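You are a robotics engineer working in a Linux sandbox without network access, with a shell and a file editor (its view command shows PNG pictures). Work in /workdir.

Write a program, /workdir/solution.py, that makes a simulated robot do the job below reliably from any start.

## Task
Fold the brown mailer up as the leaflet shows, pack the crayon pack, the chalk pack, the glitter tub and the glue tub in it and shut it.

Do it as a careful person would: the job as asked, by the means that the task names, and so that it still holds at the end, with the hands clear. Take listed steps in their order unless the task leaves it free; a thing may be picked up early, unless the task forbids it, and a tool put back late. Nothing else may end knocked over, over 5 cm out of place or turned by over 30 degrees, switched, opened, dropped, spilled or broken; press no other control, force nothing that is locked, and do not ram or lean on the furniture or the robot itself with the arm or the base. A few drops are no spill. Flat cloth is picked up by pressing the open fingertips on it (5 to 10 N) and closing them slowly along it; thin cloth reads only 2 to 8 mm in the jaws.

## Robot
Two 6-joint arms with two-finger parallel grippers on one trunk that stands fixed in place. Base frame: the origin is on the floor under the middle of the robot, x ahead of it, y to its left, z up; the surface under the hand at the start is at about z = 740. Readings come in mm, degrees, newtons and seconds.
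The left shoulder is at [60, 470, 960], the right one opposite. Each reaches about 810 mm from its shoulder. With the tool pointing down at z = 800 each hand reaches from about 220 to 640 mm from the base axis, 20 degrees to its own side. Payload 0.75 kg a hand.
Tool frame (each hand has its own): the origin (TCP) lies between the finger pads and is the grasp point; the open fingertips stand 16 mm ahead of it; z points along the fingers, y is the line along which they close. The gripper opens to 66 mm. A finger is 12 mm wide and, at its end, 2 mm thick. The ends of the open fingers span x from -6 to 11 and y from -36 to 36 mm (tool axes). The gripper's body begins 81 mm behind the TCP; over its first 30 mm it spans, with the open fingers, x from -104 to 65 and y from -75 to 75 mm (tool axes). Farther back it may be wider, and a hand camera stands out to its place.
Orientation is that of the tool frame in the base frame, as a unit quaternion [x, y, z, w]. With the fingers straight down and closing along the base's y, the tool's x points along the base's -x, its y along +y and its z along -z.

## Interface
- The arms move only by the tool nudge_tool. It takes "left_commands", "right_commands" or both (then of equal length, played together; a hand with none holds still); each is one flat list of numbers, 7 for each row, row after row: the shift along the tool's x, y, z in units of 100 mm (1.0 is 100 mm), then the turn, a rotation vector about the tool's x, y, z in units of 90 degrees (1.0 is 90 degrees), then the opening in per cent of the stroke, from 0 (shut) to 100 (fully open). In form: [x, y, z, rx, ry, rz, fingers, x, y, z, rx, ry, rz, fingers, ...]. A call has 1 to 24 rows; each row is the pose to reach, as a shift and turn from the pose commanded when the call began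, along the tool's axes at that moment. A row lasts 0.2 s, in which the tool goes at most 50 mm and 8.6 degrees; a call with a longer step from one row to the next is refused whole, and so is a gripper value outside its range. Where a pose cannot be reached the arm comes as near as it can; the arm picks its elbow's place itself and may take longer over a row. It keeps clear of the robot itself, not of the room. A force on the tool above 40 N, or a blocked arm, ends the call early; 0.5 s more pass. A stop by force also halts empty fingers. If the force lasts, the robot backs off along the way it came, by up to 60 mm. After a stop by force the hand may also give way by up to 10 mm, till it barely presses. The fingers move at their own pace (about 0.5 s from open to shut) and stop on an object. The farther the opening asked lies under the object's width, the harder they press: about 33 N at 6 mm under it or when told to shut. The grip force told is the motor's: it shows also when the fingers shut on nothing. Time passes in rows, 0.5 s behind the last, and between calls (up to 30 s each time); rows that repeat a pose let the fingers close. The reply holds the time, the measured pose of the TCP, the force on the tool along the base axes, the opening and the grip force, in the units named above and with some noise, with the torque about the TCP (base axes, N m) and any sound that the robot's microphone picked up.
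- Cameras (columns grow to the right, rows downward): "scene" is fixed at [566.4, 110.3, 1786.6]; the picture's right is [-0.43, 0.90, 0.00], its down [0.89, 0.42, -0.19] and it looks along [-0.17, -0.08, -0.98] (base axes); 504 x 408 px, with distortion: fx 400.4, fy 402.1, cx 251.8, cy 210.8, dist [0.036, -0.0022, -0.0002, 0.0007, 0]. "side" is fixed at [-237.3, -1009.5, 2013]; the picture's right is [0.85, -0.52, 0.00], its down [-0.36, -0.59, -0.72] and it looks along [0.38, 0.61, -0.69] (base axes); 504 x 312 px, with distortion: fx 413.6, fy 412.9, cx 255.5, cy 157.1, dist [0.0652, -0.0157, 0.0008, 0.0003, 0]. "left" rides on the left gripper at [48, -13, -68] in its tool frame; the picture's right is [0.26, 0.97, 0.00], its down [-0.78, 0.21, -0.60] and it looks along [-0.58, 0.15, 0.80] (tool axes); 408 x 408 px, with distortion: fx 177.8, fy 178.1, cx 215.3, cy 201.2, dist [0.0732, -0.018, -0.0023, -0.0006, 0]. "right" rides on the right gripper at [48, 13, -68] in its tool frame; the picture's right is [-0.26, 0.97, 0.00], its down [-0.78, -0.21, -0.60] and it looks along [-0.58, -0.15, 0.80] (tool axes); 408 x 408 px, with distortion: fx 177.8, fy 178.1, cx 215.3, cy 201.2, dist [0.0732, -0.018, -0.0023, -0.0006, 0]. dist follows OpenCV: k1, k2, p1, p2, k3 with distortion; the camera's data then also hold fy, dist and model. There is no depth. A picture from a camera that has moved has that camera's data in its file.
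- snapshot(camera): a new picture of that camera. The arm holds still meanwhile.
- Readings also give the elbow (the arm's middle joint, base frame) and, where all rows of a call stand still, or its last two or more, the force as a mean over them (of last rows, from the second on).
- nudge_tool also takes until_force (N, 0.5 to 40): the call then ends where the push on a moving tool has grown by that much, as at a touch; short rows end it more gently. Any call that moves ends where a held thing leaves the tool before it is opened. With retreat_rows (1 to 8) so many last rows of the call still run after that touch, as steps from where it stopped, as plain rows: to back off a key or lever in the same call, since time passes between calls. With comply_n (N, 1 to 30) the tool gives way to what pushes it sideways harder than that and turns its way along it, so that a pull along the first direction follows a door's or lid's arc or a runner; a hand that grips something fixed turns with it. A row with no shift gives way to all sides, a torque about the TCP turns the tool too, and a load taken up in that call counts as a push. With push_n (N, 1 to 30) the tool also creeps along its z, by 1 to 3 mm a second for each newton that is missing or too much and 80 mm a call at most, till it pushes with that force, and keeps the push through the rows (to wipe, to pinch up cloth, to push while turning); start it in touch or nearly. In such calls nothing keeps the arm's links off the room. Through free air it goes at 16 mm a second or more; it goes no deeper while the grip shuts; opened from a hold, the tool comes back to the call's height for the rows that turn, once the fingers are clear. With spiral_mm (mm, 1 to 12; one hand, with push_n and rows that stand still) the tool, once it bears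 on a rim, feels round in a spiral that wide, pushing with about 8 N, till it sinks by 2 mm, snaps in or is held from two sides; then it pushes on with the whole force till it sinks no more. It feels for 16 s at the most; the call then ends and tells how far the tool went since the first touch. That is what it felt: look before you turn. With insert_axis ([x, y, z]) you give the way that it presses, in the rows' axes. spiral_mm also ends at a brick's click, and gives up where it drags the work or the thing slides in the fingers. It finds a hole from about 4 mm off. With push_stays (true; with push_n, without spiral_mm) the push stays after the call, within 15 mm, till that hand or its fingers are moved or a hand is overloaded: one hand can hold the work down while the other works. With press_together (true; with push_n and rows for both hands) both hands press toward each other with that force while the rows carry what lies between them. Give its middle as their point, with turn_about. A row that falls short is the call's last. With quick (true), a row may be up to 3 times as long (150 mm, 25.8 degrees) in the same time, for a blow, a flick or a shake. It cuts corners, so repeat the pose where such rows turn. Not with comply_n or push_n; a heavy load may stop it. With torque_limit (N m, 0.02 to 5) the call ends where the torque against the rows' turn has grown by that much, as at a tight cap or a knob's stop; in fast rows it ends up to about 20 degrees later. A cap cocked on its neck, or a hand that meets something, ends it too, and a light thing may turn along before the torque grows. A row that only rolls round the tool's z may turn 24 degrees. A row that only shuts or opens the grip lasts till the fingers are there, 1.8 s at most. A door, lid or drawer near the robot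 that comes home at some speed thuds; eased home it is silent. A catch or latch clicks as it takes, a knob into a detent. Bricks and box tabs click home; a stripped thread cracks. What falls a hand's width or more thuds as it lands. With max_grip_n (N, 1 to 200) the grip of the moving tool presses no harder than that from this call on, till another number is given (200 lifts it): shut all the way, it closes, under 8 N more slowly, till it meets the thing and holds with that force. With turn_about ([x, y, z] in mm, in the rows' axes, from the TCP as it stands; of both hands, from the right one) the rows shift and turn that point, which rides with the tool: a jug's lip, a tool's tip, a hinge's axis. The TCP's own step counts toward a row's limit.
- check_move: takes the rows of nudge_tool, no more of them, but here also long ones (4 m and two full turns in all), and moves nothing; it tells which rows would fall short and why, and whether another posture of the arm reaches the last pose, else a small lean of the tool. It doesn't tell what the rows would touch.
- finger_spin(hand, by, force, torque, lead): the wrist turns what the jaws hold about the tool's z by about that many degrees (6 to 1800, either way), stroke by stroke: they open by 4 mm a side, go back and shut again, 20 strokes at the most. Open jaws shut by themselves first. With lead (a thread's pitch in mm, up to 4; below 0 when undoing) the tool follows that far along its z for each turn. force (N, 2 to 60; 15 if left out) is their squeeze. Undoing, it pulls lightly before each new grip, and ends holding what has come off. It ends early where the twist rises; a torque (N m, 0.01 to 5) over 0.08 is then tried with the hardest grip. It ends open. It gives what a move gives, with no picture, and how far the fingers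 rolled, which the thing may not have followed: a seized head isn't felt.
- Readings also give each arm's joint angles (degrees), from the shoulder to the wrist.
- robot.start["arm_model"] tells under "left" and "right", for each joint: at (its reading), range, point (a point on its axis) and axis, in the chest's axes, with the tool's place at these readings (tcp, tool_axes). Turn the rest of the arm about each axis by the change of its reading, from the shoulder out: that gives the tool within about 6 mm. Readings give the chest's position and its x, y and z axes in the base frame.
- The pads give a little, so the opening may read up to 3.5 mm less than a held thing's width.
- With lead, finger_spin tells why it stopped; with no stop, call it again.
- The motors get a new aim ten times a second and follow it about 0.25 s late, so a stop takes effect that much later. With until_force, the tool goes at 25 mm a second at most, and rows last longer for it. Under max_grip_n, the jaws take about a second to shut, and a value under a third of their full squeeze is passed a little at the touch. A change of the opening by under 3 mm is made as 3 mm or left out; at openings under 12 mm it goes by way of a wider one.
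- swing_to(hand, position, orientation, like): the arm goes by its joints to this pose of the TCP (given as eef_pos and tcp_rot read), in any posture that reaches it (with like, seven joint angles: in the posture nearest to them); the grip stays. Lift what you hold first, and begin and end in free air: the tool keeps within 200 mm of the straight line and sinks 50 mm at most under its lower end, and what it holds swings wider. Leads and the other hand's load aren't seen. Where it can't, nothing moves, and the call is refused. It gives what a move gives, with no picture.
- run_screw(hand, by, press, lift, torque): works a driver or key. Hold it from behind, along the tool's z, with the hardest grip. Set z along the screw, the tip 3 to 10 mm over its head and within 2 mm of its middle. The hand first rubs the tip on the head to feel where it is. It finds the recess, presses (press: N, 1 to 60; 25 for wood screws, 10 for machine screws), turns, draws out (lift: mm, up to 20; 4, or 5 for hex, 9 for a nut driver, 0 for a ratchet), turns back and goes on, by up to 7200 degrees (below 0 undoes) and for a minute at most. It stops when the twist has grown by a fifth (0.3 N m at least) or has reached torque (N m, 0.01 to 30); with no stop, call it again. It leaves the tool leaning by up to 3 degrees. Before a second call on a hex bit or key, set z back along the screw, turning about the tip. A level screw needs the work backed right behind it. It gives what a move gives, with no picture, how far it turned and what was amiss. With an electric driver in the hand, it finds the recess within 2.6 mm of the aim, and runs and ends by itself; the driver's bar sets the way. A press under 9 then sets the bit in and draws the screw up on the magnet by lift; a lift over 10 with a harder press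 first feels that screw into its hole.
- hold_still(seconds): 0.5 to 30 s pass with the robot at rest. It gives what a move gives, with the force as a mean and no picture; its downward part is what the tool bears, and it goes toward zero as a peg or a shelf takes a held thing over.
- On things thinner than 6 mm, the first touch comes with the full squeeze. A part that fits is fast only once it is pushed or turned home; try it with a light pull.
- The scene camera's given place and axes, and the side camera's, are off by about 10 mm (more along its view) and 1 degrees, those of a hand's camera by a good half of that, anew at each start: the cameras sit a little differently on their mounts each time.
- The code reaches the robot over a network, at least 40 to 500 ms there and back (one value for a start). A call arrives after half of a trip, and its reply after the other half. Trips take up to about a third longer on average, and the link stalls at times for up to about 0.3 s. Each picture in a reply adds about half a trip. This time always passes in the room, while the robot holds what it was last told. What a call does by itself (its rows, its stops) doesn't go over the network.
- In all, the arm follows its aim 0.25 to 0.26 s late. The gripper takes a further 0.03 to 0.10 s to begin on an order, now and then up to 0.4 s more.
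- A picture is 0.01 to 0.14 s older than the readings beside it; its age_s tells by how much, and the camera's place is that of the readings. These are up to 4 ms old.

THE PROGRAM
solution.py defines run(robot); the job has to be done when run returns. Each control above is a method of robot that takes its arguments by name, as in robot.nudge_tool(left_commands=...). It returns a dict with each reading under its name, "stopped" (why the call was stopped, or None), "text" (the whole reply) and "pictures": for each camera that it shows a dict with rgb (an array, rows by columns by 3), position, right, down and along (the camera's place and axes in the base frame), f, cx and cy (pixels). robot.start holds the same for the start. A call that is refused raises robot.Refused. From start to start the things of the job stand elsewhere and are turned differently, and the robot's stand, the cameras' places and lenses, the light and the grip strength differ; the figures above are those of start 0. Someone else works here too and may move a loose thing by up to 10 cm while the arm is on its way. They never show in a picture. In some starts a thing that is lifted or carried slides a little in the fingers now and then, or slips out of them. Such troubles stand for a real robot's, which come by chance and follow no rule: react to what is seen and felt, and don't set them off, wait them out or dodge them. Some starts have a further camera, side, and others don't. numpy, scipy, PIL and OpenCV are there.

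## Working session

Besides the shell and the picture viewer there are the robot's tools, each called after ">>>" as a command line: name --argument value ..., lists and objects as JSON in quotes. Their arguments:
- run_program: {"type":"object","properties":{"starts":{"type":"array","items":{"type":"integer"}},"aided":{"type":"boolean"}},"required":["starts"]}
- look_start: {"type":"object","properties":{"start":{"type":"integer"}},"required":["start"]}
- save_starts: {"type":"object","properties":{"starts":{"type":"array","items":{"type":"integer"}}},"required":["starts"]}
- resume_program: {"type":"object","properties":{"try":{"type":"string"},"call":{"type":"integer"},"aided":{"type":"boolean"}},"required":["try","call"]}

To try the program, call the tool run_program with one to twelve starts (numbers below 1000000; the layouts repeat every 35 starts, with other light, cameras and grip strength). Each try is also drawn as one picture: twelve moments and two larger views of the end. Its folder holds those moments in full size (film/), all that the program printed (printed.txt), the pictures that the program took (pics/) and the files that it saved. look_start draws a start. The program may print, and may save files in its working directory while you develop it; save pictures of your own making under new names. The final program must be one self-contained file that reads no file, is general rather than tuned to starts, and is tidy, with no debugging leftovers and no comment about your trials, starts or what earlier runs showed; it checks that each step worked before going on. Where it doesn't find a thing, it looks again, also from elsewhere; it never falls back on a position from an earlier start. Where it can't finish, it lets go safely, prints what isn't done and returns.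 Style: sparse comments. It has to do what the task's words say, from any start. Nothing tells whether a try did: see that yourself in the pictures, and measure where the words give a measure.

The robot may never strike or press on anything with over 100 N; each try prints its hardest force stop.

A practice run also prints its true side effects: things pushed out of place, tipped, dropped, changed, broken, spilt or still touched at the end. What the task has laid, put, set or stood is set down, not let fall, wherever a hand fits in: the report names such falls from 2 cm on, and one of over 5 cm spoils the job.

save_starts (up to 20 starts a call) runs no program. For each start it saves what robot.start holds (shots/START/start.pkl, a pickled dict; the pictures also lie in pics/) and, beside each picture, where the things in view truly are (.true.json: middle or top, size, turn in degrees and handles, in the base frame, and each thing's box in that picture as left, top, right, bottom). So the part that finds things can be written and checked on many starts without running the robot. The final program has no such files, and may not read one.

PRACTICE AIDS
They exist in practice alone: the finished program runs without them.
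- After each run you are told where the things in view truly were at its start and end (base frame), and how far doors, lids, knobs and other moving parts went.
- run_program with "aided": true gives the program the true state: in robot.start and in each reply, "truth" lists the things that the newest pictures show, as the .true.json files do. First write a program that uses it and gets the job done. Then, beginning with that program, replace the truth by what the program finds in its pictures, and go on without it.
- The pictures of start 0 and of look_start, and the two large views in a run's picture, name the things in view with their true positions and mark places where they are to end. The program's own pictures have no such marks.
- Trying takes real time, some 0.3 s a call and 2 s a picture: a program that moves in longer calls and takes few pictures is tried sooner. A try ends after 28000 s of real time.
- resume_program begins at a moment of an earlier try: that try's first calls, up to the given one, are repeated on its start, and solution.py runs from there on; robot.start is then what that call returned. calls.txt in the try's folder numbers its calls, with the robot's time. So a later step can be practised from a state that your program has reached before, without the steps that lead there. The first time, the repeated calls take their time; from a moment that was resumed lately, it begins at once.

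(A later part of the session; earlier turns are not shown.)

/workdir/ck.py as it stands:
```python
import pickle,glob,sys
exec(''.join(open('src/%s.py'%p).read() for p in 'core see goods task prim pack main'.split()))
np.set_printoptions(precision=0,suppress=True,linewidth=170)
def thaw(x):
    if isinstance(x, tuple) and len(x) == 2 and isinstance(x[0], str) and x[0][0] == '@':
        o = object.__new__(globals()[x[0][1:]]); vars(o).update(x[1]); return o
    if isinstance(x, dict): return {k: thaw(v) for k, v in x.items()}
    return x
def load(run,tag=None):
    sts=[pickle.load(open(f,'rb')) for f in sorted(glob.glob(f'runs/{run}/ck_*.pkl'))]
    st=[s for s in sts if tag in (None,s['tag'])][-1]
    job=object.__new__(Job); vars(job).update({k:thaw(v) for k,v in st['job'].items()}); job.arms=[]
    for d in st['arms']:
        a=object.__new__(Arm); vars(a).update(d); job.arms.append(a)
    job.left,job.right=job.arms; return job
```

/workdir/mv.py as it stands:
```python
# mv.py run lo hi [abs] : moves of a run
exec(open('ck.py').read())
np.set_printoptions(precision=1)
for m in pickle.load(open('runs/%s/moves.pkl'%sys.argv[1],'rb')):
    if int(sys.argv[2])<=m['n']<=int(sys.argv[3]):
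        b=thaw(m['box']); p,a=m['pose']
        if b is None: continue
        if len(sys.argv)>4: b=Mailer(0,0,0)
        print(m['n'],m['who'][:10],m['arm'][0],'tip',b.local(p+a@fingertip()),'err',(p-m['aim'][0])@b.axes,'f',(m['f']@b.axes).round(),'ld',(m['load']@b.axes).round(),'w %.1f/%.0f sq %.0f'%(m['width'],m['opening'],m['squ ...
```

```bash
cd /workdir && for s in 53 56 51; do echo == $s; sed -n '1,/CKPT the front wall/p' runs/098_start$s/log.txt | cut -c1-170; done
```

```text
== 53
36 survey (313 92 -65) d 2 2 0.6 z0.0  | 1.00
CKPT finding the mailer | call 37 t 94 real 102
41 carry (313 92 -65) d 4 -2 0.6 z-0.3  | 1.00 1.00
52 bring (360 297 -18) d 3 -0 0.8 z-0.9  | 1.00 0.99
55 prise (360 297 -18) d 2 0 0.7 z-0.3  | 0.99 0.99
64 prise (362 300 -18) d 2 -0 0.3 z-0.7 fw=0  | 1.00 0.99
67 prise (362 300 -18) d 2 -0 0.3 z-0.9  | 1.00 0.99
77 prise (366 303 -18) d 1 -0 0.1 z-0.7 fw=0  | 1.00 0.99
80 prise (366 303 -18) d 1 -1 0.1 z-0.7  | 1.00 0.99
91 prise (367 307 -18) d 1 0 -0.3 z-0.7 fw=-0+3  | 0.99 0.99
94 prise (367 307 -18) d 2 -0 -0.3 z-0.8  | 0.99 0.99
105 prise (371 312 -19) d 1 0 0.2 z-0.9 fw=0  | 0.99 1.00
FAILED 105 the front wall : a flap could not be prised up ['fold_front', 'prise', 'need']
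111 T  (371 312 -19) d 1 0 0.2 z-0.9 
112 run (371 312 -19) d -0 1 0.1 z0.0  | 1.00
115 prise (371 312 -19) d 2 0 0.2 z-0.5  | 0.99 0.99
126 prise (376 320 -18) d 1 0 0.1 z0.6 fw=18  | 1.00 1.00
129 carry (376 320 -18) d 2 0 0.1 z-0.4  | 1.00 1.00
140 bring (363 299 -18) d 2 0 0.7 z-0.3  | 1.00 1.00
143 take_flap (363 299 -18) d 1 -0 0.6 z1.5  | 1.00 1.00
159 fold_front (359 299 -17) d 2 -0 0.0 z-0.3 fw=80  | 1.00 0.99
CKPT the front wall | call 160 t 344 real 501
== 56
35 survey (274 177 -88) d 6 -0 -0.4 z0.0  | 1.00
CKPT finding the mailer | call 36 t 100 real 101
39 carry (274 177 -88) d 6 -3 -0.4 z-1.0  | 1.00 1.00
51 bring (353 299 -18) d 8 -2 0.5 z-0.7  | 1.00 1.00
54 prise (353 299 -18) d 7 -2 0.5 z-0.2  | 1.00 1.00
65 prise (354 303 -18) d 6 -2 0.3 z-0.6 fw=0  | 1.00 1.00
68 prise (354 303 -18) d 7 -2 0.3 z-0.9  | 1.00 1.00
77 prise (356 308 -18) d 6 -2 0.1 z-0.7 fw=0  | 1.00 1.00
80 prise (356 308 -18) d 7 -2 0.1 z-0.8  | 1.00 1.00
91 prise (358 313 -19) d 5 -2 0.1 z-0.2 fw=0  | 1.00 1.00
94 prise (358 313 -19) d 6 -1 0.1 z-0.8  | 1.00 1.00
105 prise (359 315 -20) d 7 -2 0.7 z0.1 fw=8  | 1.00 1.00
FAILED 105 the front wall : a flap could not be prised up ['fold_front', 'prise', 'need']
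111 T  (359 315 -20) d 7 -2 0.7 z0.1 
112 run (359 315 -20) d 6 -1 0.7 z-0.0  | 1.00
115 prise (359 315 -20) d 7 -2 0.7 z0.1  | 1.00 1.00
126 prise (363 323 -19) d 7 -2 -0.1 z0.3 fw=18  | 1.00 1.00
129 carry (363 323 -19) d 9 -2 -0.2 z-0.4  | 1.00 1.00
140 bring (358 302 -17) d 8 -3 -0.2 z-0.5  | 1.00 1.00
143 take_flap (358 302 -17) d 7 -3 -0.2 z-0.4  | 1.00 1.00
158 fold_front (355 300 -17) d 6 -1 0.3 z0.1 fw=80  | 1.00 1.00
CKPT the front wall | call 159 t 372 real 519
== 51
35 survey (397 229 -85) d -0 -2 0.1 z0.0  | 1.00
CKPT finding the mailer | call 36 t 83 real 82
39 carry (397 229 -85) d 1 -5 0.1 z-0.4  | 1.00 1.00
51 bring (359 300 -18) d 1 -3 0.4 z-0.1  | 1.00 1.00
54 prise (359 300 -18) d -1 -2 0.3 z0.2  | 1.00 1.00
65 prise (360 304 -19) d -1 -3 0.6 z-0.2 fw=0  | 1.00 1.00
68 prise (360 304 -19) d -1 -3 0.5 z-0.0  | 1.00 1.00
79 prise (361 307 -20) d -0 -3 0.8 z-0.5 fw=0  | 1.00 1.00
82 prise (361 307 -20) d -0 -3 0.8 z0.0  | 1.00 1.00
93 prise (363 310 -20) d -0 -3 0.3 z-0.2 fw=1  | 1.00 1.00
96 prise (363 310 -20) d -1 -3 0.3 z0.1  | 1.00 1.00
106 prise (372 332 -20) d -1 -2 0.2 z1.5 fw=17  | 1.00 1.00
109 carry (372 332 -20) d 1 -3 0.3 z-0.2  | 1.00 1.00
117 bring (362 301 -18) d 1 -3 0.5 z0.2  | 1.00 1.00
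120 take_flap (362 301 -18) d -1 -4 0.4 z0.8  | 1.00 1.00
136 fold_front (360 298 -17) d -1 -2 0.1 z0.8 fw=80  | 1.00 1.00
CKPT the front wall | call 137 t 270 real 410
```

```bash
cd /workdir && sed -n '492,499p' runs/098_start54/calls.txt | cut -c1-260; grep -h "left the tool" runs/*/log.txt | wc -l; grep -l "left the tool" runs/*/log.txt | tail -20; cat runs/098_start54/printed.txt | tail; for s in 53 56; do python3 mv.py 098_start$s 53 127 | grep -v "^.* go\b" | cut -c1-130 | head -42; done
```

```text
492 1114.1 s nudge_tool
493 1115.8 s nudge_tool
494 1119.6 s nudge_tool
495 1120.7 s swing_to
496 1121.7 s swing_to
497 1125.8 s nudge_tool
498 1128.8 s nudge_tool
499 1132.8 s nudge_tool
69
runs/094_start33/log.txt
runs/094_start8/log.txt
runs/095_start1/log.txt
runs/095_start12/log.txt
runs/095_start33/log.txt
runs/095_start35/log.txt
runs/095_start37/log.txt
runs/095_start42/log.txt
runs/095_start45/log.txt
runs/095_start46/log.txt
runs/095_start8/log.txt
runs/098_start48/log.txt
runs/098_start50/log.txt
runs/098_start52/log.txt
runs/098_start54/log.txt
runs/098_start56/log.txt
runs/098_start57/log.txt
runs/098_start58/log.txt
runs/098_start60/log.txt
runs/098_start68/log.txt
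gave up: packing the chalk pack
53 prise l tip [ -0.2 -85.1  66.8] err [-0.2 -0.1 -3.6] f [-0.  0. -8.] ld [0. 0. 0.] w 66.0/66 sq 0
56 prise l tip [  1.4 -85.2  11.6] err [ 1.4 -0.2  4.2] f [ 3. -1.  5.] ld [0. 0. 0.] w 66.0/66 sq 0
57 prise l tip [ -0.2 -85.    7.8] err [-0.2 -0.   0.4] f [ 2. -1.  4.] ld [0. 0. 0.] w 66.0/66 sq 0
58 prise l tip [ -1.4 -84.    1.9] err [-1.5  0.9  0. ] f [ 3. -5. 19.] ld [ -0.   2. -14.] w 65.5/66 sq 0
59 prise l tip [ -1.3 -84.1   1.9] err [-1.3  0.9  0. ] f [-3. -3. 34.] ld [  0.   2. -21.] w 65.7/66 sq 0
60 prise l tip [ -1.9 -83.1   1.7] err [-1.9  1.7 -0.2] f [-3. -3. 36.] ld [  0.   2. -21.] w 63.5/46 sq 7
61 prise l tip [ -1.6 -67.2  17.1] err [-1.6  8.9 -5.2] f [ 6. -3. 20.] ld [ -0.   5. -21.] w 43.9/46 sq 0
62 prise l tip [ -1.  -86.   79.8] err [-1.   0.6 -0.3] f [-0.  1. -7.] ld [0. 0. 0.] w 50.9/51 sq 0
65 prise l tip [ -1.  -84.8  71.1] err [-1.1  0.2  0.8] f [-8.  4.  1.] ld [0. 0. 0.] w 65.9/66 sq 0
68 prise l tip [ -0.8 -84.5   6.4] err [-0.8  0.4 -1. ] f [ 3. -0.  4.] ld [0. 0. 0.] w 65.9/66 sq 0
69 prise l tip [ -0.6 -85.6   6.3] err [-0.6 -0.7 -1.1] f [ 4. -2. -2.] ld [0. 0. 0.] w 65.9/66 sq 0
70 prise l tip [ -0.4 -85.    7. ] err [-0.5 -0.1 -0.4] f [ 6. -3. -8.] ld [0. 0. 0.] w 65.9/66 sq 0
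71 prise l tip [ -0.6 -84.8   2.5] err [-0.6  0.2  0.6] f [ 0. -2. 18.] ld [  0.   2. -14.] w 65.6/66 sq 0
72 prise l tip [ -0.6 -84.7   2.3] err [-0.6  0.3  0.4] f [ 7. -6. 30.] ld [  0.   2. -23.] w 65.6/66 sq 0
73 prise l tip [ -1.4 -83.2   2.1] err [-1.4  1.5  0.2] f [ 5. -5. 31.] ld [  0.   2. -23.] w 62.8/46 sq 10
74 prise l tip [ -1.2 -68.6  18.8] err [-1.3  7.7 -3.4] f [ 3. -3. 23.] ld [ -0.   5. -23.] w 47.7/46 sq 0
75 prise l tip [  2.2 -87.5  78.8] err [ 2.1  1.5 -1.5] f [-0.  1. -8.] ld [0. 0. 0.] w 54.7/55 sq 0
78 prise l tip [  0.9 -83.4  70. ] err [ 0.8  1.6 -0.4] f [-9.  5.  1.] ld [0. 0. 0.] w 65.7/66 sq 0
81 prise l tip [ -1.4 -84.1   7.7] err [-1.4  0.8  0.3] f [ 4. -0.  4.] ld [0. 0. 0.] w 65.7/66 sq 0
82 prise l tip [ -1.4 -84.5   7.3] err [-1.3  0.4 -0.2] f [-2.  1.  3.] ld [0. 0. 0.] w 65.7/66 sq 0
83 prise l tip [  0.3 -86.1   7. ] err [ 0.2 -1.  -0.4] f [-6.  3.  3.] ld [0. 0. 0.] w 65.7/66 sq 0
84 prise l tip [  3.4 -87.3   8.5] err [ 3.3 -2.2  1.1] f [-8.  4.  2.] ld [0. 0. 0.] w 65.7/66 sq 0
85 prise l tip [  3.1 -85.7   4. ] err [ 3.  -0.6  2.2] f [ 5. -4. 21.] ld [  0.   2. -14.] w 65.9/66 sq 1
86 prise l tip [  3.1 -85.6   3.9] err [ 2.9 -0.5  2. ] f [ 0. -3. 32.] ld [ -0.   3. -21.] w 65.9/66 sq 1
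87 prise l tip [  1.8 -92.1   3.9] err [ 1.7 -6.9  2. ] f [-3. -4. 28.] ld [ -0.   3. -21.] w 46.8/46 sq 4
88 prise l tip [  1.  -82.4  17.5] err [1.  4.7 0.1] f [ 0. -4. 27.] ld [ -0.   6. -21.] w 43.0/46 sq 0
89 prise l tip [   1.2 -103.9   81.1] err [ 1.2 -0.3  1.1] f [ 0. -0. -8.] ld [0. 0. 0.] w 50.0/50 sq 0
92 prise l tip [  2.5 -85.4  71.4] err [ 2.5 -0.4  1. ] f [-7.  4. -0.] ld [0. 0. 0.] w 66.0/66 sq 0
95 prise l tip [ -0.9 -84.9   5.1] err [-0.9  0.  -2.3] f [-0. -1.  5.] ld [0. 0. 0.] w 66.0/66 sq 0
96 prise l tip [ -1.2 -83.4   7. ] err [-1.2  1.6 -0.4] f [-0. -1. -8.] ld [0. 0. 0.] w 66.0/66 sq 0
97 prise l tip [  3.8 -85.6   9.6] err [ 3.7 -0.6  2.2] f [-1.  1. -5.] ld [0. 0. 0.] w 66.0/66 sq 0
98 prise l tip [ -0.6 -85.6   7.5] err [-0.6 -0.6  0.1] f [ 8. -3. -6.] ld [0. 0. 0.] w 66.0/66 sq 0
99 prise l tip [ -2.  -84.9   2.5] err [-2.   0.1  0.6] f [-7. -0. 26.] ld [ -0.   2. -14.] w 65.8/66 sq 0
100 prise l tip [ -2.  -84.6   2.4] err [-1.9  0.3  0.5] f [-3. -4. 27.] ld [  0.   3. -16.] w 65.5/66 sq 0
101 prise l tip [ -2.4 -83.    2. ] err [-2.3  1.9  0.1] f [-2. -3. 30.] ld [  0.   3. -16.] w 62.4/46 sq 12
102 prise l tip [ -2.  -67.9  18. ] err [-2.   8.3 -4.2] f [ 0. -1. 16.] ld [  0.   6. -16.] w 45.3/46 sq 0
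103 prise l tip [  0.8 -89.4  83. ] err [ 0.7 -1.5  2.8] f [-2.  1. -8.] ld [0. 0. 0.] w 52.2/52 sq 0
106 withdraw l tip [ -1.5 -83.3 152.1] err [-1.   0.9  2.5] f [ 1. -0. -7.] ld [0. 0. 0.] w 66.0/66 sq 0
107 travel l tip [-212.4  225.7  257.9] err [ 0.2 -5.7  3. ] f [2. 3. 1.] ld [0. 0. 0.] w 66.0/66 sq 0
108 withdraw r tip [ 178.3 -906.5  326.9] err [ 0.1 -0.3 -4.6] f [ 2. -1. -7.] ld [0. 0. 0.] w 66.0/66 sq 0
109 travel r tip [ 175.9 -903.5  252.7] err [ 1.5  0.9 -2.2] f [ 0. -1.  5.] ld [0. 0. 0.] w 66.0/66 sq 0
113 prise l tip [  0.5 -80.   65.9] err [ 0.7  5.  -4.6] f [-8.  4.  2.] ld [0. 0. 0.] w 66.0/66 sq 0
55 prise l tip [ -1.8 -84.    7.6] err [-1.8  1.   0.2] f [ 3. -1.  5.] ld [0. 0. 0.] w 66.0/66 sq 0
56 prise l tip [  0.6 -85.7   6.7] err [ 0.6 -0.6 -0.8] f [-8.  4.  3.] ld [0. 0. 0.] w 66.0/66 sq 0
57 prise l tip [ -1.6 -83.8   5.7] err [-1.6  1.1 -1.7] f [ 9. -4. -5.] ld [0. 0. 0.] w 66.0/66 sq 0
58 prise l tip [ -1.3 -84.5   5.9] err [-1.3  0.5 -1.5] f [ 2. -2. -7.] ld [0. 0. 0.] w 66.0/66 sq 0
59 prise l tip [ -0.3 -85.1   1.5] err [-0.3 -0.1 -0.4] f [-1. -2. 16.] ld [ -0.   2. -14.] w 65.7/66 sq 0
60 prise l tip [ -0.3 -84.8   1.6] err [-0.3  0.1 -0.3] f [ 2. -5. 27.] ld [  0.   2. -24.] w 65.5/66 sq 0
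61 prise l tip [ -1.  -83.2   1.4] err [-1.   1.5 -0.5] f [ 1. -2. 30.] ld [  0.   2. -24.] w 62.4/46 sq 8
62 prise l tip [ -0.6 -68.6  17. ] err [-0.6  7.6 -4.9] f [ 3. -4. 19.] ld [  0.   5. -24.] w 44.0/46 sq 0
63 prise l tip [  0.1 -88.4  80.3] err [-0.  -1.1  0.3] f [ 2. -0. -8.] ld [0. 0. 0.] w 51.0/51 sq 0
66 prise l tip [  0.6 -85.8  71. ] err [ 0.5 -0.8  0.7] f [-9.  4.  2.] ld [0. 0. 0.] w 66.0/66 sq 0
69 prise l tip [  0.9 -86.1   8.5] err [ 0.9 -1.1  1.1] f [ 2. -1.  5.] ld [0. 0. 0.] w 66.0/66 sq 0
70 prise l tip [  0.1 -85.4   7.5] err [ 0.1 -0.4  0.1] f [ 2. -2.  4.] ld [0. 0. 0.] w 66.0/66 sq 0
71 prise l tip [ -0.4 -84.6   2.3] err [-0.4  0.4  0.4] f [ 3. -4. 24.] ld [ -0.   2. -14.] w 65.7/66 sq 0
72 prise l tip [ -0.4 -84.6   2.3] err [-0.4  0.3  0.4] f [ 0. -5. 26.] ld [  0.   2. -17.] w 65.7/66 sq 0
73 prise l tip [ -1.  -83.1   2.2] err [-0.9  1.8  0.3] f [-5.  0. 26.] ld [  0.   2. -17.] w 62.9/46 sq 9
74 prise l tip [ -0.2 -67.6  17.4] err [-0.2  8.5 -4.8] f [ 2. -1. 19.] ld [ -0.   5. -17.] w 43.9/46 sq 0
75 prise l tip [  0.5 -84.7  77.9] err [ 0.5  2.2 -2.2] f [ 3. -1. -6.] ld [0. 0. 0.] w 50.9/51 sq 0
78 prise l tip [  0.4 -84.4  69. ] err [ 0.4  0.6 -1.4] f [-9.  5.  2.] ld [0. 0. 0.] w 65.9/66 sq 0
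81 prise l tip [ -0.9 -85.3   7.5] err [-0.9 -0.3  0.1] f [ 2. -1.  5.] ld [0. 0. 0.] w 65.9/66 sq 0
82 prise l tip [ -1.2 -85.2   6.7] err [-1.2 -0.2 -0.7] f [-4.  1.  4.] ld [0. 0. 0.] w 65.9/66 sq 0
83 prise l tip [ -0.4 -84.4   6.7] err [-0.4  0.5 -0.7] f [-5.  2.  3.] ld [0. 0. 0.] w 65.9/66 sq 0
84 prise l tip [  1.9 -85.8   7.9] err [ 1.9 -0.8  0.5] f [-5.  2. -2.] ld [0. 0. 0.] w 65.9/66 sq 0
85 prise l tip [  2.5 -85.1   3.8] err [ 2.4 -0.1  1.9] f [ 2. -2. 20.] ld [  0.   2. -14.] w 66.0/66 sq 0
86 prise l tip [  2.6 -85.1   3.7] err [ 2.5 -0.   1.8] f [ 0. -3. 27.] ld [  0.   3. -22.] w 66.0/66 sq 1
87 prise l tip [  1.9 -91.7   3.3] err [ 1.7 -6.6  1.5] f [-1. -5. 24.] ld [  0.   3. -22.] w 46.8/46 sq 3
88 prise l tip [  1.3 -82.7  17.4] err [1.2 3.9 0.2] f [ 2. -4. 27.] ld [  0.   6. -22.] w 43.1/46 sq 0
89 prise l tip [   1.3 -103.8   81.1] err [ 1.3 -0.6  1.1] f [ 1.  0. -8.] ld [0. 0. 0.] w 50.0/50 sq 0
92 prise l tip [  1.3 -84.7  71.2] err [1.3 0.3 0.8] f [-9.  4.  1.] ld [0. 0. 0.] w 66.0/66 sq 0
95 prise l tip [ -0.6 -85.    6.7] err [-0.5 -0.1 -0.7] f [ 1. -2.  3.] ld [0. 0. 0.] w 66.0/66 sq 0
96 prise l tip [ -0.4 -84.    6.1] err [-0.4  0.9 -1.3] f [ 6. -3. -3.] ld [0. 0. 0.] w 66.0/66 sq 0
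97 prise l tip [  0.7 -84.5   7.7] err [0.6 0.5 0.3] f [ 9. -4. -7.] ld [0. 0. 0.] w 66.0/66 sq 0
98 prise l tip [ -0.2 -84.4   7.8] err [-0.2  0.6  0.3] f [-4.  2. -3.] ld [0. 0. 0.] w 66.0/66 sq 0
99 prise l tip [ -1.1 -83.7   1.9] err [-1.   1.3 -0. ] f [-3. -1. 19.] ld [  0.   2. -14.] w 65.7/66 sq 0
100 prise l tip [ -1.  -83.6   1.9] err [-1.   1.4 -0. ] f [ 3. -4. 28.] ld [  0.   3. -23.] w 65.7/66 sq 0
101 prise l tip [ -1.5 -82.9   2.2] err [-1.4  2.   0.3] f [ 1. -3. 29.] ld [  0.   3. -23.] w 63.7/46 sq 11
102 prise l tip [ -0.9 -69.   17.4] err [-0.8  6.9 -5. ] f [-5. -3. 18.] ld [  0.   6. -23.] w 43.8/46 sq 0
103 prise l tip [ -1.5 -86.9  80.6] err [-1.4 -0.6  0.5] f [-1.  0. -8.] ld [0. 0. 0.] w 50.8/51 sq 0
106 withdraw l tip [  0.4 -78.4 150.3] err [ 0.4 -0.2  1.8] f [ 1.  0. -7.] ld [0. 0. 0.] w 64.8/65 sq 0
107 travel l tip [-208.8  231.3  258.2] err [-1.  -0.1  4.4] f [6. 7. 3.] ld [0. 0. 0.] w 64.8/66 sq 0
108 withdraw r tip [ 193.3 -903.8  328.9] err [ 1.9 -0.4  1.3] f [-1. -0. -6.] ld [0. 0. 0.] w 66.0/66 sq 0
109 travel r tip [ 190.1 -900.2  252.1] err [ 1.5  1.  -1.8] f [ 1. -0.  5.] ld [0. 0. 0.] w 66.0/66 sq 0
113 prise l tip [ -4.6 -85.9  67.8] err [-4.4 -0.9 -2.7] f [-9.  3.  2.] ld [0. 0. 0.] w 64.8/66 sq 0
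```

```bash
cd /workdir && for s in 48 50 52 54 57 58 60 68; do echo == $s; sed -n '1,/CKPT the front wall/p' runs/098_start$s/log.txt | grep -E "fw=" | cut -c1-90; done; python3 mv.py 098_start48 53 66 | cut -c1-130; python3 mv.py 098_start57 53 66 | cut -c1-130
```

```text
== 48
65 prise (369 302 -18) d -2 -2 0.7 z1.0 fw=18  | 1.00 1.00
84 fold_front (367 298 -18) d -3 -3 0.7 z1.0 fw=80  | 1.00 1.00
== 50
63 prise (367 302 -18) d -4 -2 0.1 z0.6 fw=18  | 1.00 1.00
82 fold_front (366 295 -19) d -6 -1 0.7 z1.0 fw=80  | 1.00 1.00
== 52
65 prise (363 306 -18) d -3 -4 0.1 z0.4 fw=19  | 1.00 1.00
84 fold_front (363 301 -16) d -2 -4 -0.8 z0.0 fw=80  | 1.00 1.00
== 54
65 prise (361 307 -18) d -0 -4 -0.2 z-0.4 fw=-0+3  | 1.00 0.99
77 prise (362 310 -18) d 1 -5 -0.6 z1.3 fw=18  | 1.00 1.00
96 fold_front (360 306 -18) d 1 -5 -0.2 z-0.5 fw=80  | 1.00 0.99
== 57
79 prise (365 301 -19) d -2 1 0.2 z1.2 fw=0  | 0.99 1.00
90 prise (367 302 -20) d -2 1 0.2 z1.6 fw=14  | 0.99 1.00
108 fold_front (367 298 -20) d -3 -3 0.5 z2.0 fw=80+3  | 1.00 1.00
== 58
63 prise (360 301 -17) d 4 -2 -0.1 z0.9 fw=18  | 1.00 0.99
82 fold_front (358 298 -17) d 3 -2 0.5 z-0.0 fw=80-3  | 1.00 0.99
== 60
64 prise (366 297 -18) d -3 -1 0.3 z0.1 fw=0  | 1.00 1.00
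78 prise (367 301 -18) d -3 -2 -0.2 z0.1 fw=5  | 1.00 1.00
91 prise (370 303 -19) d -4 -2 0.3 z1.0 fw=20  | 1.00 1.00
110 fold_front (366 298 -19) d -2 -2 0.4 z-0.1 fw=80  | 1.00 1.00
== 68
79 prise (361 302 -18) d 1 -2 0.2 z1.1 fw=0  | 1.00 1.00
90 prise (362 302 -18) d 1 -1 0.3 z1.1 fw=19  | 1.00 1.00
109 fold_front (359 301 -18) d -0 -3 0.8 z0.7 fw=80  | 1.00 1.00
55 prise l tip [  0.9 -86.7   7.3] err [ 1.  -1.7 -0.1] f [1. 0. 5.] ld [0. 0. 0.] w 65.9/66 sq 0
56 prise l tip [  0.4 -84.4   6.6] err [ 0.4  0.5 -0.8] f [10. -5. -7.] ld [0. 0. 0.] w 65.9/66 sq 0
57 prise l tip [ -1.2 -85.    6.7] err [-1.1 -0.1 -0.7] f [ 3. -2. -8.] ld [0. 0. 0.] w 65.9/66 sq 0
58 prise l tip [ -0.8 -85.3   7.5] err [-0.7 -0.3  0.1] f [ 8. -6. -8.] ld [0. 0. 0.] w 65.9/66 sq 0
59 prise l tip [ -1.1 -83.7   1.1] err [-1.1  1.2 -0.9] f [ 4. -5. 20.] ld [  0.   2. -14.] w 65.8/66 sq 0
60 prise l tip [ -1.1 -83.7   1. ] err [-1.1  1.2 -1. ] f [-2. -2. 27.] ld [  0.   2. -20.] w 65.7/66 sq 0
61 prise l tip [ -1.6 -82.7   0.8] err [-1.5  2.  -1.1] f [ 3. -4. 26.] ld [  0.   2. -20.] w 64.1/46 sq 10
62 prise l tip [ -2.4 -72.5  20.9] err [-2.3  3.1 -1.6] f [-3. -4. 27.] ld [  0.   5. -20.] w 58.2/46 sq 8
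63 prise l tip [  2.3 -93.3  83. ] err [ 2.2 -0.3  1.9] f [ 1.  1. -8.] ld [0. 0. 0.] w 65.3/65 sq 0
66 take_flap l tip [  45.1 -151.2   47.8] err [ 0.  -1.5 -0.7] f [-11.  12.   4.] ld [0. 0. 0.] w 30.3/30 sq 0
53 carry l tip [97.5 -0.6 62.3] err [-0.8 -0.6  0.6] f [-7. -2.  3.] ld [0. 0. 0.] w 66.0/66 sq 0
56 carry l tip [102.2   0.5  11.2] err [2.7 0.4 1.5] f [-2. -1.  4.] ld [0. 0. 0.] w 66.0/66 sq 0
57 carry l tip [96.8 -1.9  6.9] err [-2.3 -1.9 -2.8] f [-0. -1.  2.] ld [0. 0. 0.] w 66.0/66 sq 0
58 carry l tip [98.9  0.4  8.7] err [-0.3  0.5 -1.1] f [-5. -2. -1.] ld [0. 0. 0.] w 66.0/66 sq 0
59 carry l tip [99.1  0.4  8.7] err [-0.2  0.4 -1.1] f [ 8.  4. -4.] ld [0. 0. 0.] w 66.0/66 sq 0
60 carry l tip [97.  -0.5  3.2] err [ 1.2 -0.6  1.2] f [7. 2. 3.] ld [ 0.  0. -4.] w 66.0/66 sq 0
61 carry l tip [94.4  0.5  3.2] err [-1.4  0.5  1.1] f [3. 1. 2.] ld [ 0.  0. -4.] w 38.1/20 sq 10
63 carry l tip [ 26.2 161.6   3.7] err [ 4.1 -4.   1. ] f [10.  5. -1.] ld [ 0.  0. -2.] w 38.1/20 sq 10
64 carry l tip [96.9 -5.2  4.1] err [-1.5 -5.2  1.4] f [10. -3. -1.] ld [ 0.  0. -2.] w 45.6/46 sq 0
65 carry l tip [96.5  1.  58.2] err [-1.7  1.  -4.5] f [-1. -0. -8.] ld [0. 0. 0.] w 45.9/46 sq 0
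```

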